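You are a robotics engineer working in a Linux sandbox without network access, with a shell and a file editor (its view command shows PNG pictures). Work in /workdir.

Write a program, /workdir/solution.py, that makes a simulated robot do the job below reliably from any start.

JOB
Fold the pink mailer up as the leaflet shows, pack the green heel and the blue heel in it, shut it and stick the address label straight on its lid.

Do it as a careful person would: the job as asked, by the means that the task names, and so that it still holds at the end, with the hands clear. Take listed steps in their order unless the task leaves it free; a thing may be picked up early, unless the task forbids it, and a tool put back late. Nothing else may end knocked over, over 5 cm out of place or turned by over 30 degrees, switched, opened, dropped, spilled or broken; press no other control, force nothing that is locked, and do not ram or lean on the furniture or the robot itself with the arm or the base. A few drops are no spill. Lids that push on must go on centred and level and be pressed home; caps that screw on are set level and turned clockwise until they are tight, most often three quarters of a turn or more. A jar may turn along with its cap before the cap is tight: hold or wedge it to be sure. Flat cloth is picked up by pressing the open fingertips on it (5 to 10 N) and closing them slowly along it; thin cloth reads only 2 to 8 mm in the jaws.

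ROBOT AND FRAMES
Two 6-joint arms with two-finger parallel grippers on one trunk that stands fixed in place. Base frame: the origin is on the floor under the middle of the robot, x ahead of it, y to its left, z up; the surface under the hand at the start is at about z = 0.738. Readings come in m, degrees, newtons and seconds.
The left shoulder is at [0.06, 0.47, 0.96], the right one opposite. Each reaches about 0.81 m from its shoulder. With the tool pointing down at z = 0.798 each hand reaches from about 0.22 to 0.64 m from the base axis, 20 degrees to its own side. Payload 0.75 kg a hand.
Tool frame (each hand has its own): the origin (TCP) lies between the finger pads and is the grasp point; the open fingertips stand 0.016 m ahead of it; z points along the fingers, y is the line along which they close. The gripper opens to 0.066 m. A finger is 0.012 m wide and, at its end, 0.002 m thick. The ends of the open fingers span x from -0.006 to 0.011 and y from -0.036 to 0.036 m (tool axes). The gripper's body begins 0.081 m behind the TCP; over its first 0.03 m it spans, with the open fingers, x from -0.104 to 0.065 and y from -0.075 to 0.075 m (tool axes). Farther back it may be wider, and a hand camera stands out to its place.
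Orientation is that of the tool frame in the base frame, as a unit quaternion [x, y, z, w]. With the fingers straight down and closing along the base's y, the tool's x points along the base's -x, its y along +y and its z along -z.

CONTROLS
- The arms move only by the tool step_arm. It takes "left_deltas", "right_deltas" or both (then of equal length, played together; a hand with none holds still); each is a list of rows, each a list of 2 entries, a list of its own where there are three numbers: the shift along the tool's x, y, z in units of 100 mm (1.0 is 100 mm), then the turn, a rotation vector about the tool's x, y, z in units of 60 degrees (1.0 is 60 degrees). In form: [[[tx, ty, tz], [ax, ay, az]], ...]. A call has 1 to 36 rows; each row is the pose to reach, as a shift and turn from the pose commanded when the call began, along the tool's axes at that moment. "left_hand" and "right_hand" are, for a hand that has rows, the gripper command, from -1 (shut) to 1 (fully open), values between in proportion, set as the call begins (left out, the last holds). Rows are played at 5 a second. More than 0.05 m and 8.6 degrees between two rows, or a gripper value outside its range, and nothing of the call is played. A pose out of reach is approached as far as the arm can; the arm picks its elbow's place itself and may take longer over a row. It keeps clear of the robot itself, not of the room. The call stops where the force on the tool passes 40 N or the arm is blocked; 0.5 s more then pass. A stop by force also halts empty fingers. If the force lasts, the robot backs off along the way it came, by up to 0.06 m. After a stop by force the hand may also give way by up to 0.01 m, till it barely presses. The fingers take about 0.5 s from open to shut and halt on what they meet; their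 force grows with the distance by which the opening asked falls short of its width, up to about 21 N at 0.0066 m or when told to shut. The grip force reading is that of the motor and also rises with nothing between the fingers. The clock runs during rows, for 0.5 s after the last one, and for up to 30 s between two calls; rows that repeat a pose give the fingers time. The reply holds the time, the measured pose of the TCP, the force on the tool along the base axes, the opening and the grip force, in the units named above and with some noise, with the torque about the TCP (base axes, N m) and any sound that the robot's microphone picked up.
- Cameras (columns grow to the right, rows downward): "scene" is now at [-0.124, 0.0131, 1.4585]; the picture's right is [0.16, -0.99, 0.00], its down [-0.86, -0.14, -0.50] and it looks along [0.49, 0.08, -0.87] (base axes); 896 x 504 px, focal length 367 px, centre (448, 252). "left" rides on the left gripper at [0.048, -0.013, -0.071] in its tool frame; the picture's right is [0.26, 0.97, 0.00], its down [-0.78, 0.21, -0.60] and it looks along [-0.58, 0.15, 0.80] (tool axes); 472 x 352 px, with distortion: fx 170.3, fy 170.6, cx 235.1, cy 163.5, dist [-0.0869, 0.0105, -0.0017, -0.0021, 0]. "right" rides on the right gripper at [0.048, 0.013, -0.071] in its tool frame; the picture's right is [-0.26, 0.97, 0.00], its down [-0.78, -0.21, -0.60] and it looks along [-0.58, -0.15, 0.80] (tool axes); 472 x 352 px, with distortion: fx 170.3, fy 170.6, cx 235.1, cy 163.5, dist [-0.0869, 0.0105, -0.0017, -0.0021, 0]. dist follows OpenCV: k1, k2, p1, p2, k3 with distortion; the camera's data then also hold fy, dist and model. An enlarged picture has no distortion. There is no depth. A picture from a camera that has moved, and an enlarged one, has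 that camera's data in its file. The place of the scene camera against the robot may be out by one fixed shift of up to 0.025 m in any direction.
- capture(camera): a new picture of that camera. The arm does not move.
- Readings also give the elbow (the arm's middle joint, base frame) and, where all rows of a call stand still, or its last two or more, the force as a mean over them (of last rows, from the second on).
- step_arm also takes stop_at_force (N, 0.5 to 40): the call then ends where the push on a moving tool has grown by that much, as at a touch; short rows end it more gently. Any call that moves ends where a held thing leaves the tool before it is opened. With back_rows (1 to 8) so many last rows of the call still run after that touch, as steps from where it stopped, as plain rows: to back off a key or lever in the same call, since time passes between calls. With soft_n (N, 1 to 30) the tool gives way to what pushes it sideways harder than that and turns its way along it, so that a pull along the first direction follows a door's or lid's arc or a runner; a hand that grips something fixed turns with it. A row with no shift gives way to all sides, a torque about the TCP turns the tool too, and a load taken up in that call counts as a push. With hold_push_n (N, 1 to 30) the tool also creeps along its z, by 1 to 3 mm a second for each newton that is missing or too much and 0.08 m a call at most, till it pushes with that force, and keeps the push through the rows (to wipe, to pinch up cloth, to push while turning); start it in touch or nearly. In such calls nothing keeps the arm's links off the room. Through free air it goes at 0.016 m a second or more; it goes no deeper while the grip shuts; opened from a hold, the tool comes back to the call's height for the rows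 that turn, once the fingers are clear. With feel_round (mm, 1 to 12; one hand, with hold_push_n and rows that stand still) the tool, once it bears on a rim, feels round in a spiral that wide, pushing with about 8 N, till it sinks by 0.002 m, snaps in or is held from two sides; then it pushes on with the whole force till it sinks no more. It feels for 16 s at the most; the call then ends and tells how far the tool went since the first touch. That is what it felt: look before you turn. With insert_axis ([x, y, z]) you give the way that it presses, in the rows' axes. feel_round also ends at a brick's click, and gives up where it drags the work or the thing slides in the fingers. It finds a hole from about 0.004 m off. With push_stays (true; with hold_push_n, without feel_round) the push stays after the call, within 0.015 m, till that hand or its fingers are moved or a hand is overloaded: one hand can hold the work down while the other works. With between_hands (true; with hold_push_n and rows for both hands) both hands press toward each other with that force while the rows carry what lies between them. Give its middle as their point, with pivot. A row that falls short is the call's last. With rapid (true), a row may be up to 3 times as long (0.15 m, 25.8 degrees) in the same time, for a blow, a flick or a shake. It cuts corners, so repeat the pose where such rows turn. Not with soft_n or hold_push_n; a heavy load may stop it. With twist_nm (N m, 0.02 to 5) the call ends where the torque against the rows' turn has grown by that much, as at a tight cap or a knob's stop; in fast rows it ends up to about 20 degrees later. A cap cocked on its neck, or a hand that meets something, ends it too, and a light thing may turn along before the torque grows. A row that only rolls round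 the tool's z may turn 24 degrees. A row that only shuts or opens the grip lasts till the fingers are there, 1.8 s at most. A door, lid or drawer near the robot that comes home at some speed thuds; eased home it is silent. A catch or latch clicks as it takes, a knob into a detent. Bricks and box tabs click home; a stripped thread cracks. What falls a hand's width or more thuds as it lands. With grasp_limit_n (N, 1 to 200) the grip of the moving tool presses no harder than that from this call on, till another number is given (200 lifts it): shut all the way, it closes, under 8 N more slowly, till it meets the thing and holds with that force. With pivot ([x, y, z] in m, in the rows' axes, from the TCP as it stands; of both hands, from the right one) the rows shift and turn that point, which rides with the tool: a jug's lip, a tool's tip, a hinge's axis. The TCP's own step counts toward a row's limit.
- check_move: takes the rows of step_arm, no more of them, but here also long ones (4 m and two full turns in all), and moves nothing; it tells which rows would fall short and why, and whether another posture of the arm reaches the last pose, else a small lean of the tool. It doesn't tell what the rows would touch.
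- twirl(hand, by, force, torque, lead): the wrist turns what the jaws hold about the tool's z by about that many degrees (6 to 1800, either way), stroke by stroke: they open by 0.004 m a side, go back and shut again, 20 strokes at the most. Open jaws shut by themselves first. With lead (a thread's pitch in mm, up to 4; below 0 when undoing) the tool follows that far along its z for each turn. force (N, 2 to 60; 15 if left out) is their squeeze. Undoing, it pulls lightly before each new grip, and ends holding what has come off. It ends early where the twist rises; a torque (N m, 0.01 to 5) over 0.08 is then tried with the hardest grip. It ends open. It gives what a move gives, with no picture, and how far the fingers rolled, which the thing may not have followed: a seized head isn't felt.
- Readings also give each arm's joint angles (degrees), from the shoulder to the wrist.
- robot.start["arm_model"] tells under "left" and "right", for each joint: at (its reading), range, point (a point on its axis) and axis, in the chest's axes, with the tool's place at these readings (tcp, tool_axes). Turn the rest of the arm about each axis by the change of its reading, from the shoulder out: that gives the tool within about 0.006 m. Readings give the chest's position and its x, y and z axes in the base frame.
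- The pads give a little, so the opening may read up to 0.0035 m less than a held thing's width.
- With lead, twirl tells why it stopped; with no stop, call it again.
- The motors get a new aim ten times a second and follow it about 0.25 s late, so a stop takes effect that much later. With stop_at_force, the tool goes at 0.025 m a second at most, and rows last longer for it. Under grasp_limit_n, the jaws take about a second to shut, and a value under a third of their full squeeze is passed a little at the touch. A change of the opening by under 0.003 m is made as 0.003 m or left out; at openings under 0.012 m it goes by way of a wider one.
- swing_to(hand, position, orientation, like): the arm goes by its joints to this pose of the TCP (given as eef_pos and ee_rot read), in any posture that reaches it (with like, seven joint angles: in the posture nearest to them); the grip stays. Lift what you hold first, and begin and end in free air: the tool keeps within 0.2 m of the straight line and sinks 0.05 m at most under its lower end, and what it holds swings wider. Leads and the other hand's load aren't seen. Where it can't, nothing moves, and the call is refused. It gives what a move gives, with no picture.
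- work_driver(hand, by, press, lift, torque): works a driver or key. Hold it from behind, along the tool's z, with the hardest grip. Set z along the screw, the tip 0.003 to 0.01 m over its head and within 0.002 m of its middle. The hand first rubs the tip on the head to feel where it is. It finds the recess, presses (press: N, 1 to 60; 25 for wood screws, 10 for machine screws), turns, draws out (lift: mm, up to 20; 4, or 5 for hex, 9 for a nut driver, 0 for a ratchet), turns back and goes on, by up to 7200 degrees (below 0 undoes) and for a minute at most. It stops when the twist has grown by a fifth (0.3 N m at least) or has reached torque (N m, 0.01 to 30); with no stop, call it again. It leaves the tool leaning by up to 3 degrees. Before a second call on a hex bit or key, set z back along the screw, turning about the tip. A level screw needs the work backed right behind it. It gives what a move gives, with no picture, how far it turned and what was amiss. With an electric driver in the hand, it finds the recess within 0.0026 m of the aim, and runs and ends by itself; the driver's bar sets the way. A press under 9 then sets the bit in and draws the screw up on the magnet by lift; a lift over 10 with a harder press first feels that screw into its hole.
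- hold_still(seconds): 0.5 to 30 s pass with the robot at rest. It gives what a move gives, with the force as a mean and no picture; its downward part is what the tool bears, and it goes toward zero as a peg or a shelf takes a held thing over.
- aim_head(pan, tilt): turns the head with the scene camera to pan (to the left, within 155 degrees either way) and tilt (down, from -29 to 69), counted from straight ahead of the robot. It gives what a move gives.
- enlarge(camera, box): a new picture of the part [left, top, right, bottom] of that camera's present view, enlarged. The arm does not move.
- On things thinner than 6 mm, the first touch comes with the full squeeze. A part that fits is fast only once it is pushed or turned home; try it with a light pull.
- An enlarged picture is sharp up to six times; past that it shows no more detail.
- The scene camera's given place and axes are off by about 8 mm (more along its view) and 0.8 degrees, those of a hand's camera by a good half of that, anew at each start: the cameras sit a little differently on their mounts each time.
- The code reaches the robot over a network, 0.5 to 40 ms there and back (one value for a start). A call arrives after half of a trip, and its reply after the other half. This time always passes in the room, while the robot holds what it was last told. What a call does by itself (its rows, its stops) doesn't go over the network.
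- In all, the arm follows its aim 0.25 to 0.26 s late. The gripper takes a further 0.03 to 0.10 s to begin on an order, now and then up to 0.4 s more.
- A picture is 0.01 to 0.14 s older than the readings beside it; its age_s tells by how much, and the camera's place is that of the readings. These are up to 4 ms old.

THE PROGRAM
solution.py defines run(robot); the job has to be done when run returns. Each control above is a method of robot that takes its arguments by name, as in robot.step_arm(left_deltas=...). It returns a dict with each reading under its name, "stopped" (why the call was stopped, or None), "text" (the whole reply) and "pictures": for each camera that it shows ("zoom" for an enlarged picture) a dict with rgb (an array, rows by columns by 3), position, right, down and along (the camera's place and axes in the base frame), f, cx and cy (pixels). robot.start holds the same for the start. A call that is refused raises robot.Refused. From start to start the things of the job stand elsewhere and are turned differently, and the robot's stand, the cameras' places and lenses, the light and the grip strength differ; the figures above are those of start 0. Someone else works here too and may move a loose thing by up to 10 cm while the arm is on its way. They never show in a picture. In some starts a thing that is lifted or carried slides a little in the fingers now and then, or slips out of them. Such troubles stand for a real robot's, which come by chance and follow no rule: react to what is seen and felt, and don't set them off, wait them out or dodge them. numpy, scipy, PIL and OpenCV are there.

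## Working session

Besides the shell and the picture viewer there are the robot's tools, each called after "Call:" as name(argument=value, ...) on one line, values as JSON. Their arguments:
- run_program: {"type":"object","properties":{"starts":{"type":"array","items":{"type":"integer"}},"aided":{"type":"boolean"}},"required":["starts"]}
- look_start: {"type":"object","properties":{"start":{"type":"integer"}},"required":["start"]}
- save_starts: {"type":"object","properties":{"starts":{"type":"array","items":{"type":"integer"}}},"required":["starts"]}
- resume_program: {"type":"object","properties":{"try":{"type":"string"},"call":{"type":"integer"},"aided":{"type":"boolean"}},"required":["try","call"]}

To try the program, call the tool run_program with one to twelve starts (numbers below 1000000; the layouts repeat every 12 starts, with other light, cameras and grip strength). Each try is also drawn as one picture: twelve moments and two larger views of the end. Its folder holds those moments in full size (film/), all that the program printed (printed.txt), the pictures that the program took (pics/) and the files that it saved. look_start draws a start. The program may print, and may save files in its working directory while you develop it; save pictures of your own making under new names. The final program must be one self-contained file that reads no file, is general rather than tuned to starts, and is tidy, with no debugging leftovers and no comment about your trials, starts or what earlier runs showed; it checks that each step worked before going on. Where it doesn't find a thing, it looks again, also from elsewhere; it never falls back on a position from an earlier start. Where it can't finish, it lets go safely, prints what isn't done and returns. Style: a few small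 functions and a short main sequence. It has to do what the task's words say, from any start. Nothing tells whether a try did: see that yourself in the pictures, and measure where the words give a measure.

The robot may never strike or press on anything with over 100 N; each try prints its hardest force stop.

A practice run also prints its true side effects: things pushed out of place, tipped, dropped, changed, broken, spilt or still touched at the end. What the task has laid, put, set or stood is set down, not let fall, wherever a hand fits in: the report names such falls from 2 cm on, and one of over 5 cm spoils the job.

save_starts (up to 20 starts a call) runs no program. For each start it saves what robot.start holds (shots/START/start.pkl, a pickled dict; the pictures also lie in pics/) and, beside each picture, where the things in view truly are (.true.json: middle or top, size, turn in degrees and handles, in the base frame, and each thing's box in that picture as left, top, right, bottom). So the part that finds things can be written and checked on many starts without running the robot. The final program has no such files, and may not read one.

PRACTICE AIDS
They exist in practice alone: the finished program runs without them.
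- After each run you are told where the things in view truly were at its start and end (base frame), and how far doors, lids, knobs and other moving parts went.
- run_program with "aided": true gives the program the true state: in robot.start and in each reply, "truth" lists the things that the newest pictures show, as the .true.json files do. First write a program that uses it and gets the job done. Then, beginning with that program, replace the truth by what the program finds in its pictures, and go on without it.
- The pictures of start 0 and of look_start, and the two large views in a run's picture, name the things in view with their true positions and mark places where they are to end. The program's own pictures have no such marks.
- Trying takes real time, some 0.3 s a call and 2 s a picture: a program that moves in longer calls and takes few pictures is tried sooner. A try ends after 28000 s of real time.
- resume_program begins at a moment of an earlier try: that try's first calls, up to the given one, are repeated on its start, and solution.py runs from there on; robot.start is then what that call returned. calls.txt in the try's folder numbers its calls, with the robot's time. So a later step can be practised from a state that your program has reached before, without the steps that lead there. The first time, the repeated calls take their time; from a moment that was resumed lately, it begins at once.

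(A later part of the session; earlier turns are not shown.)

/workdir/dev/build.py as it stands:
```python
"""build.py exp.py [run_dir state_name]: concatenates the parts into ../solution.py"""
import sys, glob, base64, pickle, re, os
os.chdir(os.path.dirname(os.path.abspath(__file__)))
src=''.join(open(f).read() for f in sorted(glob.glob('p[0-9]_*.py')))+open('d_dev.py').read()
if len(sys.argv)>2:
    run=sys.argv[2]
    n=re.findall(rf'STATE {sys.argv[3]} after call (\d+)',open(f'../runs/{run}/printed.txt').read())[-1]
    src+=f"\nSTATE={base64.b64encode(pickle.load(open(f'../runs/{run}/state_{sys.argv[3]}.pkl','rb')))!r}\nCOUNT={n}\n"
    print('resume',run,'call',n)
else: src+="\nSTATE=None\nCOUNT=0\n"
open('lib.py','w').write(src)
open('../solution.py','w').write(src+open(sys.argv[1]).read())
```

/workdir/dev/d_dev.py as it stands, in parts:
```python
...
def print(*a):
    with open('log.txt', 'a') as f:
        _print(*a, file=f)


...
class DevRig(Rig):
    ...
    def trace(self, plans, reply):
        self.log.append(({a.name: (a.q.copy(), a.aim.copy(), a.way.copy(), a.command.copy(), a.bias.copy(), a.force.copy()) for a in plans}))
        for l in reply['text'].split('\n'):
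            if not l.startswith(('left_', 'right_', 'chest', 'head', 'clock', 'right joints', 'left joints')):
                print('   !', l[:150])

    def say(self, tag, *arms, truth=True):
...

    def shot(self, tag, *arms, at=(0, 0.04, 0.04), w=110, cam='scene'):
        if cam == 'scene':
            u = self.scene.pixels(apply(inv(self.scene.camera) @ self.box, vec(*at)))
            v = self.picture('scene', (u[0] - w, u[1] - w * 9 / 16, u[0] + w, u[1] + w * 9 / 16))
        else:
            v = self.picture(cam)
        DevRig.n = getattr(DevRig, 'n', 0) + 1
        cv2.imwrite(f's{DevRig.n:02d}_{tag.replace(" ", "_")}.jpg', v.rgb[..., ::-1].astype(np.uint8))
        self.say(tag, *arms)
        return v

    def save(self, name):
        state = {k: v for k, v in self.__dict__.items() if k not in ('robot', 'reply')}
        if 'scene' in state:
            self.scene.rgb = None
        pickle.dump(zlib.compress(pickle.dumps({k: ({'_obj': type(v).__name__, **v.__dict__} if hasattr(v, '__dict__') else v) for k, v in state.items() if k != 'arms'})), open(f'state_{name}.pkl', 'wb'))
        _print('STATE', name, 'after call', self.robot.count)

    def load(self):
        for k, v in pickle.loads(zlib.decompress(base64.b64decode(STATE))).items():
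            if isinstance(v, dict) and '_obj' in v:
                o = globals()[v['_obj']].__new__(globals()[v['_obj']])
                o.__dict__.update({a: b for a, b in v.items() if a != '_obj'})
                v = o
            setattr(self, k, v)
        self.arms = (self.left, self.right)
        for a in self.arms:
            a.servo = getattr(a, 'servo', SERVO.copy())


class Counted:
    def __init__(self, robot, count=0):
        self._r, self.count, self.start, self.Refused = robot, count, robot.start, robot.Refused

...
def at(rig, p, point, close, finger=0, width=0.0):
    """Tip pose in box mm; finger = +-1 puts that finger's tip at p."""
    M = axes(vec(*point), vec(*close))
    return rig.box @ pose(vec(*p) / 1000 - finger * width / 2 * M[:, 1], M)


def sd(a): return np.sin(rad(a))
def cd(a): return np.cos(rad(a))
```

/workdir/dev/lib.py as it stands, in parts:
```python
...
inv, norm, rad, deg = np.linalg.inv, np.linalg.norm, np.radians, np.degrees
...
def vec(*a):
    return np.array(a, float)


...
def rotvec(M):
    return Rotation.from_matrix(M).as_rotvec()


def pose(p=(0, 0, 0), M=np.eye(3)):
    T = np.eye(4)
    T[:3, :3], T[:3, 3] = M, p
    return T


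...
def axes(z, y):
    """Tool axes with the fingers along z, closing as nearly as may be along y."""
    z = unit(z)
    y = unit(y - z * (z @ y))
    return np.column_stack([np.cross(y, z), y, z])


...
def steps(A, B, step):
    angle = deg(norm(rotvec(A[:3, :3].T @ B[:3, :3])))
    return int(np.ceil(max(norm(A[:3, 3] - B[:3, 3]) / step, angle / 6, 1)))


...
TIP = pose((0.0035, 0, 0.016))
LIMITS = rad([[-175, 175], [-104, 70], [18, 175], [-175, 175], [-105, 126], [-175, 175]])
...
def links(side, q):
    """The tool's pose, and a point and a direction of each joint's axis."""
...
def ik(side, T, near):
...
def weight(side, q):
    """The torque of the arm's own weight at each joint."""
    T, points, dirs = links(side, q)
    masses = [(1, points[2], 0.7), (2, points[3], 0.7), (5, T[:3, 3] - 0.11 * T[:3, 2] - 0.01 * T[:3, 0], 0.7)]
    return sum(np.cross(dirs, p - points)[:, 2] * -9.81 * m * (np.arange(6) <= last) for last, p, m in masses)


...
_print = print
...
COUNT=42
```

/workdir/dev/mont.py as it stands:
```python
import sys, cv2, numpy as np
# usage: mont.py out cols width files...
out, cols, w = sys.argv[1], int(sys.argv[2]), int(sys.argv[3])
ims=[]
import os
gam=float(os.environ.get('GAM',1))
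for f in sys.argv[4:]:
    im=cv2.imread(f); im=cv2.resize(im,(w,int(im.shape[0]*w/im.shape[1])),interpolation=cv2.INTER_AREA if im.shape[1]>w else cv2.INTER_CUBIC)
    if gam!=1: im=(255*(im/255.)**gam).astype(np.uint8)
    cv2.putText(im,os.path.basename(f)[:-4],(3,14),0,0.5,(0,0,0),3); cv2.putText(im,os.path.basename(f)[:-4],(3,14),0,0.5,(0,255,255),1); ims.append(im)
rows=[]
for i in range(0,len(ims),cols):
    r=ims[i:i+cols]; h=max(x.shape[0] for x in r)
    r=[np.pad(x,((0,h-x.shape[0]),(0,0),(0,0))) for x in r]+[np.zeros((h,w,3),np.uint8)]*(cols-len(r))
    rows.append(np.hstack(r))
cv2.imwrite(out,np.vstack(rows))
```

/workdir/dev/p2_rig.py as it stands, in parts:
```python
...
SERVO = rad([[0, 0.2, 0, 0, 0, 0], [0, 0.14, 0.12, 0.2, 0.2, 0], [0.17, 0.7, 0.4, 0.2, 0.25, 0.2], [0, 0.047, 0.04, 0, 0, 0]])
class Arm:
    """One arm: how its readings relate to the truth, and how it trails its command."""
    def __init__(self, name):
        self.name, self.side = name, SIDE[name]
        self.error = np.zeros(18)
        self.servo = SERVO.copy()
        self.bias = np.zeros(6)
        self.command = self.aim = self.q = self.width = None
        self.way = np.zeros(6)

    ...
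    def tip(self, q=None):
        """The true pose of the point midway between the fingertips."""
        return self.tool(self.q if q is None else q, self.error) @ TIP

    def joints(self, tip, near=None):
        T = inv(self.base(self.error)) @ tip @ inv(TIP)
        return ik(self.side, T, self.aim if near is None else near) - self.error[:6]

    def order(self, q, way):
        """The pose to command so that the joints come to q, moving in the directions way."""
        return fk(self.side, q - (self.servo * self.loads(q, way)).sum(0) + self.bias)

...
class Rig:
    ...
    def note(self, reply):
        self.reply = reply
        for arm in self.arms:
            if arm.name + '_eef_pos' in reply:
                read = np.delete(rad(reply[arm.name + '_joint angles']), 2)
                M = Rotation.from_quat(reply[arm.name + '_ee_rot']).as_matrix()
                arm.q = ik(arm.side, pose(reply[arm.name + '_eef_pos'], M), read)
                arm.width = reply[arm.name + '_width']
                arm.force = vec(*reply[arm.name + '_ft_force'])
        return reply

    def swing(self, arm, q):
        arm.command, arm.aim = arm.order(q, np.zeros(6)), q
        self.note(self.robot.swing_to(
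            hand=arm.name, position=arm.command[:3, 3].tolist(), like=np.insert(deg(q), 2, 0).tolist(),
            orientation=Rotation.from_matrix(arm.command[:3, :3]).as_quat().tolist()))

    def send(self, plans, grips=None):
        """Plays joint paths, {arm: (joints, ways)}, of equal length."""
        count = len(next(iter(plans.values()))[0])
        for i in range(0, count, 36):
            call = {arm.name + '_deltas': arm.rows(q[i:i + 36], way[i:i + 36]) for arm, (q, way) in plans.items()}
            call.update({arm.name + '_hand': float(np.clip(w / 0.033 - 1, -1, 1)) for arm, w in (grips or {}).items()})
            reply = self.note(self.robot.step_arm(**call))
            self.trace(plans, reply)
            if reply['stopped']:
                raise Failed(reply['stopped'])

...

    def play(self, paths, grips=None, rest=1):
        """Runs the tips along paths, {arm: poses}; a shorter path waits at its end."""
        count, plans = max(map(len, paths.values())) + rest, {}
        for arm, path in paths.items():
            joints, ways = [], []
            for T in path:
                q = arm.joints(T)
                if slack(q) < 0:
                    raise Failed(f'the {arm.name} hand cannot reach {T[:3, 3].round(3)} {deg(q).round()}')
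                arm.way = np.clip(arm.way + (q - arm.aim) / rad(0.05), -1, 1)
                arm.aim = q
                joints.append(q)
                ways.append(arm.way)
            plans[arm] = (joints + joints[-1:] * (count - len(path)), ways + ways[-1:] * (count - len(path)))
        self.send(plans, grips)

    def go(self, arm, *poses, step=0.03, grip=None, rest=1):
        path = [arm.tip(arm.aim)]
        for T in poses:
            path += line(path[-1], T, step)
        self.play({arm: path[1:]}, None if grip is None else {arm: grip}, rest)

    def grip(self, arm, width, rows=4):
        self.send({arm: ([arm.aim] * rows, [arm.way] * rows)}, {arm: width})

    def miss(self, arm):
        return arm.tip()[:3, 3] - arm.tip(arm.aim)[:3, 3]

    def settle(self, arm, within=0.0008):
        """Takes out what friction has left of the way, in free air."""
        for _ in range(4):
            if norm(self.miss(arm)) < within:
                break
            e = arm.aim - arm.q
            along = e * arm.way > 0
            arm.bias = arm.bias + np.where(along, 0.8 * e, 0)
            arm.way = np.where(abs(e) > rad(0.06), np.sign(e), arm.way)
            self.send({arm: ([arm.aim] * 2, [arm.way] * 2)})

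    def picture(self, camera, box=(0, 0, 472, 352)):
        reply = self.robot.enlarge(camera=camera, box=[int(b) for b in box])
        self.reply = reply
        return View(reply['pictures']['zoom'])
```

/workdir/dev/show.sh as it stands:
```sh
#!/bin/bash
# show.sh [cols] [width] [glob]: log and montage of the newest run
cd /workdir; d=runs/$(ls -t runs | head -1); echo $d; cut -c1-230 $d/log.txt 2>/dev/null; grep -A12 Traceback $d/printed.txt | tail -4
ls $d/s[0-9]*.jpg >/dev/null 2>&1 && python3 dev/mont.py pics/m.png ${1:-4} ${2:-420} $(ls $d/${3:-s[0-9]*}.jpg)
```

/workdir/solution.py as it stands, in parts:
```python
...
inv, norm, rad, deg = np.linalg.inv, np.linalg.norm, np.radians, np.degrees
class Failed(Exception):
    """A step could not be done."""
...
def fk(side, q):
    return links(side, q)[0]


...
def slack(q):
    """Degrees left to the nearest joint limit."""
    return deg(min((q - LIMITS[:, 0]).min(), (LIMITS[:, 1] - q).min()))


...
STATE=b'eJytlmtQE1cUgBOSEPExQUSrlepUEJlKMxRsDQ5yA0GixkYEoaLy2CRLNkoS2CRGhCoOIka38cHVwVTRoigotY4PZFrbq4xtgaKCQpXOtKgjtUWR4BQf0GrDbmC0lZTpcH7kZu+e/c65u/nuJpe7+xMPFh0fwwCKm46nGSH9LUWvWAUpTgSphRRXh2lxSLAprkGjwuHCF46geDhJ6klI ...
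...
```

```bash
cd /workdir/dev; python3 - <<'EOF'
s=open('d_dev.py').read()
s=s.replace("at=(0, 0.04, 0.04)","at=(0, 40, 40)").replace("@ self.box, vec(*at)))","@ self.box, vec(*at) / 1000))")
open('d_dev.py','w').write(s)
EOF
sed -i 's/^ls \$d\/s/rm -f pics\/m.png; ls $d\/s/' show.sh
cat > e4.py <<'EOF'

def run(robot):
    rig = DevRig(Counted(robot, COUNT)); rig.load()
    a = rig.left; data = []
    zt = rig.box[2, 3]
    for p, z in [((0.27, 0.31), (0, 0, -1)), ((0.27, 0.31), (0.6, -0.3, -1)), ((0.46, 0.30), (0.5, 0.4, -1))]:
        M = axes(vec(*z), vec(0, 1, 0))
        T = lambda dz, dx=0, dy=0: pose((p[0] + dx, p[1] + dy, zt + dz), M)
        rig.go(a, T(0.06), T(0.008), grip=0)
        for d in [(0.002, 0, 0), (-.002, 0, 0), (-.006, 0, 0), (-.012, 0, 0), (-.02, 0, 0), (-.02, .01, 0), (-.02, -.01, 0), (-.02, 0, .015), (-.02, 0, -.015), (-.02, 0, 0), (-.01, 0, 0), (-.004, 0, 0), (0, 0, 0), (0.004, 0, 0)]:
            rig.go(a, T(*d), step=0.004, rest=3)
            r = rig.reply
            data.append((a.q.copy(), ik(a.side, a.command, a.q), vec(*r['left_mean force']), vec(*r['left_moment']), a.way.copy()))
            print(vec(*d) * 1000, (a.tip()[:3, 3] - T(0)[:3, 3]) * 1000, data[-1][2], data[-1][3], deg(data[-1][0] - data[-1][1]))
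        rig.go(a, T(0.06))
    pickle.dump(data, open('k.pkl', 'wb'))
EOF
python3 build.py e4.py 005_start3 cal
```

```text
resume 005_start3 call 42
```

Call:
resume_program(try="005_start3", call=42)

```text
start 3: the program crashed; ended at 78 s after 5 calls; force stops 1, the hardest at 54 N; side effects: none; picture: runs/008_start3/film.png
truly, at the start (base frame, m): pink mailer middle [0.337, 0.037, 0.745], turned -104.0 degrees; green heel middle [0.36, 0.385, 0.753], turned -7.0 degrees; pink mailer inside top [0.341, 0.036, 0.747], turned -104.0 degrees; blue heel middle [0.531, 0.244, 0.753], turned 15.0 degrees; address label middle [0.428, -0.192, 0.819], turned -121.0 degrees; pink mailer right outer wall middle [0.308, -0.078, 0.745], turned to -0.0 degrees (shut 90.0, open 0.0); pink mailer right back ear middle [0.391, -0.089, 0.745], turned to 0.0 degrees (shut 90.0, open 0.0); pink mailer right wall top middle [0.3, -0.111, 0.745], turned to 0.0 degrees (shut 90.0, open 0.0); pink mailer back wall middle [0.419, 0.016, 0.745], turned to -0.0 degrees (shut 90.0, open 0.0); pink mailer right inner wall middle [0.292, -0.143, 0.745], turned to 0.0 degrees (shut 90.0, open 0.0); pink mailer right front ear middle [0.23, -0.048, 0.745], turned to -0.0 degrees (shut 90.0, open 0.0); pink mailer right lid wing middle [0.476, -0.101, 0.745], turned to 0.0 degrees (shut 90.0, open 0.0); pink mailer front wall middle [0.256, 0.058, 0.745], turned to 0.0 degrees (shut 90.0, open 0.0); pink mailer lid middle [0.5, -0.004, 0.745], turned to -0.0 degrees (shut 90.0, open 0.0); label feeder middle [0.469, -0.217, 0.781], turned -121.0 degrees; pink mailer left back ear middle [0.445, 0.122, 0.745], turned to 0.0 degrees (shut 90.0, open 0.0)
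truly, at the end (base frame, m): pink mailer middle [0.337, 0.037, 0.745], turned -104.0 degrees; green heel middle [0.36, 0.385, 0.753], turned -7.0 degrees; pink mailer inside top [0.341, 0.036, 0.747], turned -104.0 degrees; blue heel middle [0.531, 0.244, 0.753], turned 15.0 degrees; address label middle [0.428, -0.192, 0.819], turned -121.0 degrees; pink mailer left inner wall middle [0.383, 0.217, 0.745], turned to 0.0 degrees (shut 90.0, open 0.0); pink mailer left front ear middle [0.284, 0.163, 0.745], turned to -0.0 degrees (shut 90.0, open 0.0); pink mailer left wall top middle [0.375, 0.185, 0.745], turned to 0.0 degrees (shut 90.0, open 0.0); pink mailer left outer wall middle [0.367, 0.152, 0.745], turned to -0.0 degrees (shut 90.0, open 0.0); pink mailer front wall middle [0.256, 0.058, 0.745], turned to 0.0 degrees (shut 90.0, open 0.0); pink mailer left back ear middle [0.445, 0.122, 0.745], turned to 0.0 degrees (shut 90.0, open 0.0); medium bare heel middle [0.266, -0.399, 0.753], turned 70.0 degrees; large bare heel middle [0.371, -0.399, 0.755], turned -75.0 degrees; long divider middle [0.381, -0.474, 0.761], turned 0.0 degrees; long divider middle [0.382, -0.504, 0.761], turned 0.0 degrees; short divider middle [0.382, -0.534, 0.761], turned 0.0 degrees
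truly, parts that move: pink mailer right outer wall turns from 90 (shut) to 0 (open) degrees: -0 at the start, -0 to -0 on the way, -0 at the end; pink mailer right back ear turns from 90 (shut) to 0 (open) degrees: 0 at the start, 0 to 0 on the way, 0 at the end; pink mailer right wall top turns from 90 (shut) to 0 (open) degrees: 0 at the start, 0 to 0 on the way, 0 at the end; pink mailer back wall turns from 90 (shut) to 0 (open) degrees: -0 at the start, -0 to -0 on the way, -0 at the end; pink mailer right inner wall turns from 90 (shut) to 0 (open) degrees: 0 at the start, 0 to 0 on the way, 0 at the end; pink mailer right front ear turns from 90 (shut) to 0 (open) degrees: -0 at the start, -0 to -0 on the way, -0 at the end; pink mailer right lid wing turns from 90 (shut) to 0 (open) degrees: 0 at the start, 0 to 0 on the way, 0 at the end; pink mailer front wall turns from 90 (shut) to 0 (open) degrees: 0 at the start, 0 to 0 on the way, 0 at the end
Traceback (most recent call last):
  File "solution.py", line 480, in run
    rig.go(a, T(*d), step=0.004, rest=3)
    ~~~~~~^^^^^^^^^^^^^^^^^^^^^^^^^^^^^^
  File "solution.py", line 250, in go
    self.play({arm: path[1:]}, None if grip is None else {arm: grip}, rest)
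    ~~~~~~~~~^^^^^^^^^^^^^^^^^^^^^^^^^^^^^^^^^^^^^^^^^^^^^^^^^^^^^^^^^^^^^^
  File "solution.py", line 244, in play
    self.send(plans, grips)
    ~~~~~~~~~^^^^^^^^^^^^^^
  File "solution.py", line 225, in send
    raise Failed(reply['stopped'])
<run_path>.Failed: stopped in row 2 (left hand): the force on the tool passed its limit at 54 N (the readings are from after the stop); the commanded pose is now the measured one
```

```bash
/workdir/dev/show.sh | sed -n 16,30p; cd /workdir/dev; cat > kfit.py <<'EOF'
from lib import *
from lib import _print
np.set_printoptions(precision=2)
import glob
D=pickle.load(open(sorted(glob.glob('../runs/*/k.pkl'))[-1],'rb'))
E=[];Tq=[];G=[]
for q,qc,F,Mo,w in D:
    T,P,Dd=links(-1,q); Tq.append(np.cross(Dd,T[:3,3]-P)@F+Dd@Mo); E.append(q-qc); G.append(weight(-1,q))
E,Tq,G=map(np.array,(E,Tq,G))
for j in range(6):
    X=np.column_stack([Tq[:,j],G[:,j],np.ones(len(E))])[:,:1 if j in(0,5) else 2]; c=np.linalg.lstsq(X,deg(E[:,j]),rcond=None)[0]
    _print(' ',j,'deg/Nm',c,'tq sd',Tq[:,j].std().round(2),'res',(deg(E[:,j])-X@c).std().round(2))
EOF
python3 kfit.py
```

```text
Traceback (most recent call last):
  File "/workdir/dev/kfit.py", line 5, in <module>
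    D=pickle.load(open(sorted(glob.glob('../runs/*/k.pkl'))[-1],'rb'))
                       ~~~~~~~~~~~~~~~~~~~~~~~~~~~~~~~~~~~~^^^^
IndexError: list index out of range
```

```bash
/workdir/dev/show.sh | head -8
```

```text
runs/008_start3
[2. 0. 0.] [-0.1 -0.5  1.2] [ 1.7 -0.8  2.5] [ 0.1  0.1 -0. ] [-0.4  0.1 -0.3  0.7  0.1 -0.7]
[-2.  0.  0.] [-0.1 -0.3 -0. ] [-0.9  4.2 16.4] [0.2 0.2 0. ] [-0.4 -0.5 -0.2  0.7  0.6 -0.7]
[-6.  0.  0.] [ 0.1 -0.2 -0.1] [-5.4  7.5 34. ] [0.2 0.2 0. ] [-0.4 -1.3 -0.1  0.5  1.4 -0.6]
   ! stops so far: 1, the hardest at 54 N
   ! stopped in row 2 (left hand): the force on the tool passed its limit at 54 N (the readings are from after the stop); the commanded pose is now the mea
    self.play({arm: path[1:]}, None if grip is None else {arm: grip}, rest)
    ~~~~~~~~~^^^^^^^^^^^^^^^^^^^^^^^^^^^^^^^^^^^^^^^^^^^^^^^^^^^^^^^^^^^^^^
```

```bash
cd /workdir/dev; python3 - <<'EOF'
s=open('e4.py').read()
a=s.index("        for d in [");b=s.index("\n",a)
s=s[:a]+"        for d in [(0.002, 0, 0), (-.001, 0, 0), (-.003, 0, 0), (-.003, .005, 0), (-.003, -.005, 0), (-.003, 0, .006), (-.003, 0, -.006), (-.003, 0, 0), (-.004, 0, 0), (-.003, 0, 0), (-.001, 0, 0), (0.001, 0, 0), (0.003, 0, 0)]:"+s[b:]
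s=s.replace("((0.27, 0.31), (0, 0, -1)), ((0.27, 0.31), (0.6, -0.3, -1))","((0.30, 0.31), (0.6, -0.3, -1)), ((0.24, -0.14), (0.3, -0.8, -1))").replace("(0.24, -0.14), (0.3, -0.8, -1)","(0.50, 0.36), (0, 0, -1)")
open('e4.py','w').write(s)
EOF
python3 build.py e4.py 005_start3 cal
```

```text
resume 005_start3 call 42
```

Call:
resume_program(try="005_start3", call=42)

```text
start 3: the program ran to its end; ended at 138 s after 45 calls; force stops 0; side effects: none; picture: runs/009_start3/film.png
truly, at the start (base frame, m): pink mailer middle [0.337, 0.037, 0.745], turned -104.0 degrees; green heel middle [0.36, 0.385, 0.753], turned -7.0 degrees; pink mailer inside top [0.341, 0.036, 0.747], turned -104.0 degrees; blue heel middle [0.531, 0.244, 0.753], turned 15.0 degrees; address label middle [0.428, -0.192, 0.819], turned -121.0 degrees; pink mailer right outer wall middle [0.308, -0.078, 0.745], turned to -0.0 degrees (shut 90.0, open 0.0); pink mailer right back ear middle [0.391, -0.089, 0.745], turned to 0.0 degrees (shut 90.0, open 0.0); pink mailer right wall top middle [0.3, -0.111, 0.745], turned to 0.0 degrees (shut 90.0, open 0.0); pink mailer back wall middle [0.419, 0.016, 0.745], turned to -0.0 degrees (shut 90.0, open 0.0); pink mailer right inner wall middle [0.292, -0.143, 0.745], turned to 0.0 degrees (shut 90.0, open 0.0); pink mailer right front ear middle [0.23, -0.048, 0.745], turned to -0.0 degrees (shut 90.0, open 0.0); pink mailer right lid wing middle [0.476, -0.101, 0.745], turned to 0.0 degrees (shut 90.0, open 0.0); pink mailer front wall middle [0.256, 0.058, 0.745], turned to 0.0 degrees (shut 90.0, open 0.0); pink mailer lid middle [0.5, -0.004, 0.745], turned to -0.0 degrees (shut 90.0, open 0.0); label feeder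 middle [0.469, -0.217, 0.781], turned -121.0 degrees; pink mailer left back ear middle [0.445, 0.122, 0.745], turned to 0.0 degrees (shut 90.0, open 0.0)
truly, at the end (base frame, m): pink mailer middle [0.337, 0.037, 0.745], turned -104.0 degrees; green heel middle [0.36, 0.385, 0.753], turned -7.0 degrees; pink mailer inside top [0.341, 0.036, 0.747], turned -104.0 degrees; blue heel middle [0.531, 0.244, 0.753], turned 15.0 degrees; address label middle [0.428, -0.192, 0.819], turned -121.0 degrees; pink mailer left inner wall middle [0.383, 0.217, 0.745], turned to 0.0 degrees (shut 90.0, open 0.0); pink mailer left wall top middle [0.375, 0.185, 0.745], turned to 0.0 degrees (shut 90.0, open 0.0); pink mailer left outer wall middle [0.367, 0.152, 0.745], turned to -0.0 degrees (shut 90.0, open 0.0); pink mailer left back ear middle [0.445, 0.122, 0.745], turned to 0.0 degrees (shut 90.0, open 0.0); pink mailer left lid wing middle [0.524, 0.092, 0.745], turned to 0.0 degrees (shut 90.0, open 0.0); pink mailer left front ear middle [0.284, 0.163, 0.745], turned to -0.0 degrees (shut 90.0, open 0.0); medium bare heel middle [0.266, -0.399, 0.753], turned 70.0 degrees; large bare heel middle [0.371, -0.399, 0.755], turned -75.0 degrees; long divider middle [0.381, -0.474, 0.761], turned 0.0 degrees; long divider middle [0.382, -0.504, 0.761], turned 0.0 degrees; short divider middle [0.382, -0.534, 0.761], turned 0.0 degrees
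truly, parts that move: pink mailer right outer wall turns from 90 (shut) to 0 (open) degrees: -0 at the start, -0 to -0 on the way, -0 at the end; pink mailer right back ear turns from 90 (shut) to 0 (open) degrees: 0 at the start, 0 to 0 on the way, 0 at the end; pink mailer right wall top turns from 90 (shut) to 0 (open) degrees: 0 at the start, 0 to 0 on the way, 0 at the end; pink mailer back wall turns from 90 (shut) to 0 (open) degrees: -0 at the start, -0 to -0 on the way, -0 at the end; pink mailer right inner wall turns from 90 (shut) to 0 (open) degrees: 0 at the start, 0 to 0 on the way, 0 at the end; pink mailer right front ear turns from 90 (shut) to 0 (open) degrees: -0 at the start, -0 to -0 on the way, -0 at the end; pink mailer right lid wing turns from 90 (shut) to 0 (open) degrees: 0 at the start, 0 to 0 on the way, 0 at the end; pink mailer front wall turns from 90 (shut) to 0 (open) degrees: 0 at the start, 0 to 0 on the way, 0 at the end
```

```bash
/workdir/dev/show.sh | sed -n 2,27p; cd /workdir/dev; python3 kfit.py
```

```text
   ! left hand out of reach, approached as far as the arm can: row 8 (row 8: the arm can't take that pose from this posture; short by 0.024 m and 3.0 degre
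[2. 0. 0.] [-3.8  8.2 73. ] [ 0.9 -1.2  0.6] [0.1 0.  0.1] [ -2.8 -24.5  -1.3 -79.3  33.5  76. ]
[-1.  0.  0.] [-4.1  8.6 70. ] [ 1.  -0.5  0.3] [ 0.1 -0.   0.1] [ -2.7 -24.7  -1.1  91.1 -23.7 265.7]
[-3.  0.  0.] [-4.5  8.4 68.6] [ 0.8 -0.8  0.6] [ 0.1 -0.   0.1] [ -2.7 -25.   -1.   88.7 -24.5 268. ]
[-3.  5.  0.] [-5.2 12.2 64.8] [-2.7  0.9  0.4] [ 0.  0. -0.] [ -2.2 -24.5  -0.2  93.8 -23.5 263.6]
[-3. -5.  0.] [-11.6  11.   70. ] [ 4.7 -2.1 -0.9] [0. 0. 0.] [ -3.1 -24.8  -1.4 -84.1  35.9  80.6]
[-3.  0.  6.] [-6.6 15.8 70.4] [-0.6 -0.4 -0.1] [ 0.1 -0.1  0.1] [ -2.3 -25.   -0.8 -83.4  34.3  80.9]
[-3.  0. -6.] [-11.7   6.4  64.3] [-3.3  3.3  0.5] [-0.1  0.  -0.1] [ -2.5 -24.6  -0.   91.6 -22.6 265.6]
[-3.  0.  0.] [-8.1 12.1 67.2] [ 3.9 -3.5 -0.9] [ 0.1 -0.   0.1] [ -2.5 -24.2  -1.4 -79.7  35.   76.3]
[-4.  0.  0.] [-7.8 11.2 67.2] [ 0.4 -1.6  0.2] [ 0.1 -0.1  0.1] [ -2.6 -25.7  -0.8  91.5 -24.9 265.1]
[-3.  0.  0.] [-8.5 11.3 67.8] [ 3.6 -2.6 -1.2] [-0.1 -0.  -0. ] [ -2.7 -23.9  -1.2 -82.3  34.   78.9]
[-1.  0.  0.] [-8.6 11.6 68.9] [ 3.7 -1.7 -1.2] [-0.1 -0.  -0.1] [ -2.6 -23.6  -1.3 -79.2  33.6  76. ]
[1. 0. 0.] [-8.8 12.6 71.4] [ 2.6 -1.  -1.5] [-0.1 -0.  -0. ] [ -2.8 -23.7  -1.4 -67.   33.5  63.6]
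[3. 0. 0.] [-8.9 13.4 73.3] [ 2.2 -0.1 -1.6] [-0.1  0.  -0.1] [ -2.8 -23.6  -1.5 -61.5  33.4  58.2]
[2. 0. 0.] [-3.9 15.9 62.4] [ 1.8 -0.3  2.1] [0.  0.1 0. ] [-0.9 -5.3 -3.5 -1.9 13.2  0.6]
[-1.  0.  0.] [-4.5 16.  60. ] [ 2.  -0.4  2.1] [-0.   0.1  0.1] [-0.9 -5.6 -3.3 -1.9 13.1  0.6]
[-3.  0.  0.] [-5.5 16.2 56.7] [ 0.9 -0.1  2.1] [0.  0.1 0. ] [-1.  -5.5 -3.1 -1.9 13.1  0.5]
[-3.  5.  0.] [ 1.3 17.1 56.5] [-7.1  1.3  0.4] [ 0.  -0.1 -0. ] [-1.1 -5.3 -2.3 -1.8 12.4  0.8]
[-3. -5.  0.] [-7.  15.2 56.5] [ 7.9 -1.3 -1.7] [0.  0.1 0. ] [-1.2 -2.7 -4.4 -1.8 14.   0.4]
[-3.  0.  6.] [-4.  22.4 57.2] [-6.6  1.   0.3] [-0.  -0.1  0. ] [-0.9 -5.4 -2.4 -2.1 12.8  1.1]
[-3.  0. -6.] [-3.4 10.  57.1] [-7.   1.7  0.6] [ 0.  -0.1 -0.1] [-1.2 -5.2 -2.6 -2.  12.9  0.5]
[-3.  0.  0.] [-2.4 15.8 56.8] [ 1.6 -0.7 -2.3] [ 0.  -0.2  0. ] [-0.9 -2.9 -3.9 -1.9 13.4  0.8]
[-4.  0.  0.] [-6.3 17.8 53. ] [ 3.8 -1.3  1. ] [0.  0.1 0. ] [-1.  -5.3 -2.9 -1.9 12.9  0.7]
[-3.  0.  0.] [-7.2 17.9 55.1] [-0.9  0.4 -2.4] [0.1 0.1 0. ] [-1.  -2.9 -3.5 -1.9 13.5  0.6]
[-1.  0.  0.] [-6.7 17.8 55.9] [ 0.6 -0.5 -3.4] [ 0.  -0.1 -0. ] [-1.1 -2.8 -3.4 -1.8 13.1  0.5]
[1. 0. 0.] [-6.7 17.7 58.4] [ 0.6 -0.4 -3.3] [ 0.  -0.1 -0. ] [-1.1 -2.8 -3.5 -1.8 13.2  0.6]
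  0 deg/Nm [-0.61] tq sd 0.25 res 0.73
  1 deg/Nm [ 3.27 -1.42] tq sd 0.82 res 11.5
  2 deg/Nm [ 0.18 -0.59] tq sd 1.35 res 1.04
  3 deg/Nm [53.71 22.5 ] tq sd 0.14 res 47.3
  4 deg/Nm [-5.25 32.94] tq sd 0.59 res 15.64
  5 deg/Nm [230.55] tq sd 0.03 res 91.09
```

```bash
cd /workdir/dev
python3 - <<'EOF'
s=open('p2_rig.py').read()
s=s.replace("        self.bias = np.zeros(6)\n","        self.offset = np.zeros(3)\n")
s=s.replace(".sum(0) + self.bias)",".sum(0))")
s=s.replace("self.command = self.aim = self.q = self.width = None","self.command = self.goal = self.aim = self.q = self.width = None")
s=s.replace("arm.command, arm.aim = arm.order(q, np.zeros(6)), q","arm.command, arm.aim, arm.goal = arm.order(q, np.zeros(6)), q, arm.tip(q)\n        arm.offset = np.zeros(3)")
s=s.replace("""                q = arm.joints(T)
                if slack(q) < 0:""","""                q = arm.joints(pose(arm.offset) @ T)
                if slack(q) < 0 or abs(q - arm.aim).max() > rad(20):""")
s=s.replace("                arm.aim = q\n","                arm.aim, arm.goal = q, T\n")
s=s.replace("path = [arm.tip(arm.aim)]","path = [arm.goal]")
s=s.replace("arm.tip()[:3, 3] - arm.tip(arm.aim)[:3, 3]","arm.tip()[:3, 3] - arm.goal[:3, 3]")
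a=s.index("            e = arm.aim - arm.q"); b=s.index("    def picture")
s=s[:a]+"""            arm.offset = arm.offset - 0.8 * self.miss(arm)
            self.play({arm: [arm.goal]})

"""+s[b:]
s=s.replace("""            if reply['stopped']:
""","""            if reply['stopped'] or 'out of reach' in reply['text']:
""").replace("raise Failed(reply['stopped'])","raise Failed(reply['stopped'] or 'a pose was out of reach')")
open('p2_rig.py','w').write(s)
s=open('d_dev.py').read()
s=s.replace("a.bias.copy()","a.offset.copy()").replace("            a.servo = getattr(a, 'servo', SERVO.copy())\n","            a.servo = getattr(a, 'servo', SERVO.copy())\n            a.offset = getattr(a, 'offset', np.zeros(3))\n            a.goal = getattr(a, 'goal', a.tip(a.aim))\n        if hasattr(self.robot._r, 'attach'):\n            self.robot._r.attach(self)\n")
s+='''

def guarded(body):
    def run(robot):
        rig = DevRig(Counted(robot, COUNT))
        if STATE: rig.load()
        try:
            body(rig, *rig.arms)
        except Failed as e:
            print('FAILED', e)
            if hasattr(robot, 'attach'): raise
            rig.shot('failed', *rig.arms)
        pickle.dump(rig.log, open('log.pkl', 'wb'))
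    return run
'''
open('d_dev.py','w').write(s)
EOF
cat > dry.py <<'EOF'
"""Runs solution.py on a kinematic stand-in, to catch reach and coding errors."""
import sys, os, pickle, numpy as np, importlib.util
os.makedirs('/tmp/dry',exist_ok=True); os.chdir('/tmp/dry'); os.system('rm -f /tmp/dry/*')
spec=importlib.util.spec_from_file_location('sol','/workdir/solution.py'); S=importlib.util.module_from_spec(spec); sys.modules['sol']=S; spec.loader.exec_module(S)
class Fake:
    Refused=ValueError
    start=pickle.load(open('/workdir/shots/3/start.pkl','rb'))
    rows=0
    def attach(self,rig): self.rig=rig
    def reply(self):
        r={'stopped':None,'text':''}
        for a in self.rig.arms:
            T=S.fk(a.side,a.aim); n=a.name
            r.update({n+'_eef_pos':T[:3,3],n+'_ee_rot':S.Rotation.from_matrix(T[:3,:3]).as_quat(),n+'_joint angles':np.insert(S.deg(a.aim),2,0),n+'_width':a.width,n+'_ft_force':[0,0,0],n+'_mean force':[0,0,0],n+'_grip_force':0})
        return r
    def step_arm(self,**k):
        for a in self.rig.arms:
            if a.name+'_hand' in k: a.width=(k[a.name+'_hand']+1)*.033
        self.rows+=3+max(len(v) for n,v in k.items() if 'deltas' in n); return self.reply()
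    def __getattr__(self,k): return lambda **kw: self.reply()
    def enlarge(self,**k): return {'pictures':{'zoom':self.start['pictures']['scene']},'text':''}
f=Fake(); S.run(f); print('dry ok, s',f.rows/5); os.system("grep -h 'CLASH\\|^#' log.txt 2>/dev/null | head -%s"%(sys.argv[1] if len(sys.argv)>1 else 20))
EOF
cat > e3.py <<'EOF'

@guarded
def run(rig, L, R):
    hold = lambda z: at(rig, (30, 0, z), (0.25, 0, -1), (-1, 0, 0))
    rig.go(L, hold(60), hold(9), grip=0); rig.settle(L); rig.say('above', L)
    rig.go(L, hold(-1), step=0.004); rig.shot('hold', L, at=(80,0,30))
    e = 38
    sp = lambda x, z, e=e: at(rig, (x, 0, z), (-cd(e), 0, -sd(e)), (-1, 0, 0), -1, 0.066)
    rig.go(R, sp(235, 80), sp(230, 8), grip=0.066); rig.settle(R); rig.say('above', R)
    rig.go(R, sp(226, 0.5), step=0.003); rig.say('down', R)
    rig.go(R, sp(215, 0.5), step=0.003); rig.shot('edge', R, at=(150,0,30), w=70)
    rig.go(R, sp(210, 0.5), step=0.003); rig.shot('push', R, at=(150,0,30), w=70)
    for z in (4, 10, 25):
        rig.go(R, sp(208, z), step=0.003); rig.shot(f'up{z}', R, at=(150,0,30), w=70)
    rig.save('a')
EOF
python3 build.py e3.py 005_start3 cal; python3 dry.py 2>&1 | tail -3
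```

```text
resume 005_start3 call 42
  File "/workdir/solution.py", line 239, in play
    raise Failed(f'the {arm.name} hand cannot reach {T[:3, 3].round(3)} {deg(q).round()}')
sol.Failed: the right hand cannot reach [ 0.3 -0.2  0.9] [ 32.  -0. 146.  96.  30. -38.]
```

```bash
cd /workdir/dev; python3 - <<'EOF'
s=open('p2_rig.py').read()
a=s.index("    def joints(self"); b=s.index("    def order")
s=s[:a]+'''    def posture(self, tip):
        """Joint angles for a tip pose, with the wrist the way round that leaves the most room."""
        T = inv(self.base(self.error)) @ tip @ inv(TIP)
        both = [ik(self.side, T, vec(0, 0, 0, 0, k * 9, 0)) - self.error[:6] for k in (1, -1)]
        return min(both, key=lambda q: abs(q[3]) + 0.3 * abs(q[5]) + 9 * (slack(np.r_[q[:2], 1, q[3:]]) < 12))

    def follow(self, tip, near):
        """The joints close to near that put the tip in place; its direction gives way at a limit or a straight wrist."""
        q, base = near.copy(), self.base(self.error)
        target = inv(base) @ tip
        for _ in range(12):
            T, points, dirs = links(self.side, q + self.error[:6])
            T = T @ TIP
            over = np.clip(q, LIMITS[:, 0] + 0.07, LIMITS[:, 1] - 0.07) - q
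            J = np.vstack([np.cross(dirs, T[:3, 3] - points).T * 200, dirs.T, np.eye(6) * 0.08, np.diag(over != 0) * 3])
            e = np.r_[(target[:3, 3] - T[:3, 3]) * 200, rotvec(target[:3, :3] @ T[:3, :3].T), (near - q) * 0.08, over * 3]
            step = np.linalg.lstsq(J, e, rcond=None)[0]
            q += step * min(1, 0.3 / (abs(step).max() + 1e-9))
            if abs(step).max() < 2e-4:
                break
        return q

'''+s[b:]
a=s.index("    def play(self"); b=s.index("    def go(self")
s=s[:a]+'''    def play(self, paths, grips=None, rest=1):
        """Runs the tips along paths, {arm: poses}; a shorter path waits at its end."""
        routes = {}
        for arm, path in paths.items():
            routes[arm] = [arm.aim]
            for T in path:
                q = arm.follow(pose(arm.offset) @ T, routes[arm][-1])
                if slack(q) < -2 or norm(rotvec(arm.tip(q)[:3, :3].T @ T[:3, :3])) > rad(12):
                    raise Failed(f'the {arm.name} hand cannot reach {T[:3, 3].round(3)} {deg(q).round()}')
                routes[arm].append(q)
            arm.goal = path[-1]
        self.run({arm: route[1:] for arm, route in routes.items()}, grips, rest)

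    def run(self, routes, grips=None, rest=1):
        count, plans = max(map(len, routes.values())) + rest, {}
        for arm, route in routes.items():
            joints, ways = route + route[-1:] * (count - len(route)), []
            for q in joints:
                arm.way, arm.aim = np.clip(arm.way + (q - arm.aim) / rad(0.05), -1, 1), q
                ways.append(arm.way)
            plans[arm] = (joints, ways)
        self.send(plans, grips)

    def travel(self, arm, T, grip=None):
        """A free move, even in the joints."""
        arm.offset = np.zeros(3)
        q = arm.follow(T, arm.posture(T))
        n = int(max(steps(arm.goal, T, 0.028), deg(abs(q - arm.aim).max()) / 6) * 1.2) + 1
        arm.goal = T
        self.run({arm: list(np.linspace(arm.aim, q, n + 1)[1:])}, None if grip is None else {arm: grip})

'''+s[b:]
open('p2_rig.py','w').write(s)
s=open('e3.py').read()
s=s.replace("rig.go(L, hold(60), hold(9), grip=0)","rig.travel(L, hold(100), grip=0); rig.go(L, hold(9))").replace("rig.go(R, sp(235, 80), sp(230, 8), grip=0.066)","rig.travel(R, sp(235, 90), grip=0.066); rig.go(R, sp(230, 8))")
open('e3.py','w').write(s)
EOF
python3 build.py e3.py 005_start3 cal; python3 dry.py 2>&1 | tail -3
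```

```text
resume 005_start3 call 42
STATE a after call 59
dry ok, s 23.6
```

Call:
resume_program(try="005_start3", call=42, aided=true)

```text
start 3: the program crashed; ended at 70 s after 0 calls; force stops 0; side effects: none; picture: runs/010_start3/film.png
truly, at the start (base frame, m): pink mailer middle [0.337, 0.037, 0.745], turned -104.0 degrees; green heel middle [0.36, 0.385, 0.753], turned -7.0 degrees; pink mailer inside top [0.341, 0.036, 0.747], turned -104.0 degrees; blue heel middle [0.531, 0.244, 0.753], turned 15.0 degrees; address label middle [0.428, -0.192, 0.819], turned -121.0 degrees; pink mailer right outer wall middle [0.308, -0.078, 0.745], turned to -0.0 degrees (shut 90.0, open 0.0); pink mailer right back ear middle [0.391, -0.089, 0.745], turned to 0.0 degrees (shut 90.0, open 0.0); pink mailer right wall top middle [0.3, -0.111, 0.745], turned to 0.0 degrees (shut 90.0, open 0.0); pink mailer back wall middle [0.419, 0.016, 0.745], turned to -0.0 degrees (shut 90.0, open 0.0); pink mailer right inner wall middle [0.292, -0.143, 0.745], turned to 0.0 degrees (shut 90.0, open 0.0); pink mailer right front ear middle [0.23, -0.048, 0.745], turned to -0.0 degrees (shut 90.0, open 0.0); pink mailer right lid wing middle [0.476, -0.101, 0.745], turned to 0.0 degrees (shut 90.0, open 0.0); pink mailer front wall middle [0.256, 0.058, 0.745], turned to 0.0 degrees (shut 90.0, open 0.0); pink mailer lid middle [0.5, -0.004, 0.745], turned to -0.0 degrees (shut 90.0, open 0.0); label feeder middle [0.469, -0.217, 0.781], turned -121.0 degrees; pink mailer left back ear middle [0.445, 0.122, 0.745], turned to 0.0 degrees (shut 90.0, open 0.0)
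truly, at the end (base frame, m): pink mailer middle [0.337, 0.037, 0.745], turned -104.0 degrees; green heel middle [0.36, 0.385, 0.753], turned -7.0 degrees; pink mailer inside top [0.341, 0.036, 0.747], turned -104.0 degrees; blue heel middle [0.531, 0.244, 0.753], turned 15.0 degrees; address label middle [0.428, -0.192, 0.819], turned -121.0 degrees; medium bare heel middle [0.266, -0.399, 0.753], turned 70.0 degrees; large bare heel middle [0.371, -0.399, 0.755], turned -75.0 degrees; long divider middle [0.381, -0.474, 0.761], turned 0.0 degrees; long divider middle [0.382, -0.504, 0.761], turned 0.0 degrees; short divider middle [0.382, -0.534, 0.761], turned 0.0 degrees; divider rack middle [0.382, -0.519, 0.751], turned -90.0 degrees; short divider middle [0.382, -0.564, 0.761], turned 0.0 degrees; small bare heel middle [0.476, -0.399, 0.752], turned -120.0 degrees; pink mailer left inner wall middle [0.383, 0.217, 0.745], turned to 0.0 degrees (shut 90.0, open 0.0); label feeder middle [0.469, -0.217, 0.781], turned -121.0 degrees; pink mailer left wall top middle [0.375, 0.185, 0.745], turned to 0.0 degrees (shut 90.0, open 0.0)
truly, parts that move: pink mailer right outer wall turns from 90 (shut) to 0 (open) degrees: -0 at the start, -0 to -0 on the way, -0 at the end; pink mailer right back ear turns from 90 (shut) to 0 (open) degrees: 0 at the start, 0 to 0 on the way, 0 at the end; pink mailer right wall top turns from 90 (shut) to 0 (open) degrees: 0 at the start, 0 to 0 on the way, 0 at the end; pink mailer back wall turns from 90 (shut) to 0 (open) degrees: -0 at the start, -0 to -0 on the way, -0 at the end; pink mailer right inner wall turns from 90 (shut) to 0 (open) degrees: 0 at the start, 0 to 0 on the way, 0 at the end; pink mailer right front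 ear turns from 90 (shut) to 0 (open) degrees: -0 at the start, -0 to -0 on the way, -0 at the end; pink mailer right lid wing turns from 90 (shut) to 0 (open) degrees: 0 at the start, 0 to 0 on the way, 0 at the end; pink mailer front wall turns from 90 (shut) to 0 (open) degrees: 0 at the start, 0 to 0 on the way, 0 at the end
Traceback (most recent call last):
  File "solution.py", line 507, in run
    if STATE: rig.load()
              ~~~~~~~~^^
  File "solution.py", line 478, in load
    self.robot._r.attach(self)
    ~~~~~~~~~~~~~~~~~~~~^^^^^^
TypeError: Robot.__getattr__.<locals>.call() takes 0 positional arguments but 1 was given
```

```bash
/workdir/dev/show.sh 3 500
```

```text
runs/010_start3
  File "solution.py", line 478, in load
    self.robot._r.attach(self)
    ~~~~~~~~~~~~~~~~~~~~^^^^^^
TypeError: Robot.__getattr__.<locals>.call() takes 0 positional arguments but 1 was given
```

View /workdir/pics/m.png

```text
The path /workdir/pics/m.png does not exist. Please provide a valid path.
```

```bash
cd /workdir/dev; sed -i "s/hasattr(self.robot._r, 'attach')/type(self.robot._r).__name__ == 'Fake'/; s/hasattr(robot, 'attach')/type(robot).__name__ == 'Fake'/" d_dev.py; python3 build.py e3.py 005_start3 cal; python3 dry.py 2>&1 | tail -1
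```

```text
resume 005_start3 call 42
dry ok, s 23.6
```

Call:
resume_program(try="005_start3", call=42, aided=true)

```text
start 3: the program ran to its end; ended at 91 s after 13 calls; force stops 1, the hardest at 44 N; side effects: sp box is still touched; picture: runs/011_start3/film.png
truly, at the start (base frame, m): pink mailer middle [0.337, 0.037, 0.745], turned -104.0 degrees; green heel middle [0.36, 0.385, 0.753], turned -7.0 degrees; pink mailer inside top [0.341, 0.036, 0.747], turned -104.0 degrees; blue heel middle [0.531, 0.244, 0.753], turned 15.0 degrees; address label middle [0.428, -0.192, 0.819], turned -121.0 degrees; pink mailer right outer wall middle [0.308, -0.078, 0.745], turned to -0.0 degrees (shut 90.0, open 0.0); pink mailer right back ear middle [0.391, -0.089, 0.745], turned to 0.0 degrees (shut 90.0, open 0.0); pink mailer right wall top middle [0.3, -0.111, 0.745], turned to 0.0 degrees (shut 90.0, open 0.0); pink mailer back wall middle [0.419, 0.016, 0.745], turned to -0.0 degrees (shut 90.0, open 0.0); pink mailer right inner wall middle [0.292, -0.143, 0.745], turned to 0.0 degrees (shut 90.0, open 0.0); pink mailer right front ear middle [0.23, -0.048, 0.745], turned to -0.0 degrees (shut 90.0, open 0.0); pink mailer right lid wing middle [0.476, -0.101, 0.745], turned to 0.0 degrees (shut 90.0, open 0.0); pink mailer front wall middle [0.256, 0.058, 0.745], turned to 0.0 degrees (shut 90.0, open 0.0); pink mailer lid middle [0.5, -0.004, 0.745], turned to -0.0 degrees (shut 90.0, open 0.0); label feeder middle [0.469, -0.217, 0.781], turned -121.0 degrees; pink mailer left back ear middle [0.445, 0.122, 0.745], turned to 0.0 degrees (shut 90.0, open 0.0)
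truly, at the end (base frame, m): pink mailer middle [0.338, 0.036, 0.745], turned -104.0 degrees; green heel middle [0.36, 0.385, 0.753], turned -7.0 degrees; pink mailer inside top [0.342, 0.035, 0.747], turned -104.0 degrees; blue heel middle [0.531, 0.244, 0.753], turned 15.0 degrees; address label middle [0.428, -0.192, 0.819], turned -121.0 degrees; pink mailer right inner wall middle [0.292, -0.144, 0.745], turned to -0.0 degrees (shut 90.0, open 0.0); pink mailer right wall top middle [0.3, -0.112, 0.745], turned to -0.0 degrees (shut 90.0, open 0.0); pink mailer back wall middle [0.42, 0.016, 0.745], turned to -0.0 degrees (shut 90.0, open 0.0); pink mailer right outer wall middle [0.309, -0.079, 0.745], turned to 0.0 degrees (shut 90.0, open 0.0); pink mailer front wall middle [0.256, 0.057, 0.745], turned to 0.0 degrees (shut 90.0, open 0.0); pink mailer right back ear middle [0.392, -0.089, 0.745], turned to 0.0 degrees (shut 90.0, open 0.0); pink mailer right front ear middle [0.23, -0.049, 0.745], turned to 0.0 degrees (shut 90.0, open 0.0); pink mailer left outer wall middle [0.367, 0.152, 0.745], turned to 0.0 degrees (shut 90.0, open 0.0); pink mailer left back ear middle [0.445, 0.121, 0.745], turned to 0.0 degrees (shut 90.0, open 0.0); pink mailer left front ear middle [0.284, 0.162, 0.745], turned to 0.0 degrees (shut 90.0, open 0.0); pink mailer lid middle [0.5, -0.005, 0.745], turned to 0.0 degrees (shut 90.0, open 0.0)
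truly, parts that move: pink mailer right outer wall turns from 90 (shut) to 0 (open) degrees: -0 at the start, -0 to -0 on the way, 0 at the end; pink mailer right back ear turns from 90 (shut) to 0 (open) degrees: 0 at the start, 0 to 0 on the way, 0 at the end; pink mailer right wall top turns from 90 (shut) to 0 (open) degrees: 0 at the start, 0 to 0 on the way, -0 at the end; pink mailer back wall turns from 90 (shut) to 0 (open) degrees: -0 at the start, -0 to -0 on the way, -0 at the end; pink mailer right inner wall turns from 90 (shut) to 0 (open) degrees: 0 at the start, 0 to 0 on the way, -0 at the end; pink mailer right front ear turns from 90 (shut) to 0 (open) degrees: -0 at the start, -0 to -0 on the way, 0 at the end; pink mailer right lid wing turns from 90 (shut) to 0 (open) degrees: 0 at the start, 0 to 0 on the way, 0 at the end; pink mailer front wall turns from 90 (shut) to 0 (open) degrees: 0 at the start, 0 to 0 on the way, 0 at the end
```

```bash
/workdir/dev/show.sh 3 500
```

```text
runs/011_start3
above | l at [30.1  0.1  9. ] miss [0.1 0.1 0. ] F [1.5 3.2 1.8] w0.0 |  box [0.337, 0.037, 0.745] -104.0 t0
hold | l at [30.1  0.3  3.3] miss [0.1 0.3 4.3] F [-4.2 -2.9  7.3] w0.0 |  box [0.337, 0.037, 0.745] -104.0 t0
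above | r at [210.3   0.2  32.6] miss [ 0.6  0.2 -1.4] F [ 2.3 -1.5  3. ] w66.0 |  box [0.337, 0.037, 0.745] -104.0 t0
down | r at [205.7   1.4  28.2] miss [-0.   1.4  1.7] F [11.8 -1.9 14.3] w65.5 |  box [0.337, 0.037, 0.745] -104.0 t0
   ! stops so far: 1, the hardest at 44 N
   ! stopped in row 4 (right hand): the force on the tool passed its limit at 44 N (the readings are from after the stop); the commanded pose is now the me
FAILED stopped in row 4 (right hand): the force on the tool passed its limit at 44 N (the readings are from after the stop); the commanded pose is now the measured one
failed | l at [30.8  0.8  3.3] miss [0.8 0.8 4.3] F [2.5 4.3 2.2] w0.0 | r at [205.2   2.2  28.1] miss [10.5  2.2  1.6] F [ 5.2 -1.1  8.7] w65.3 |  box [0.338, 0.036, 0.745] -104.0 t0
```

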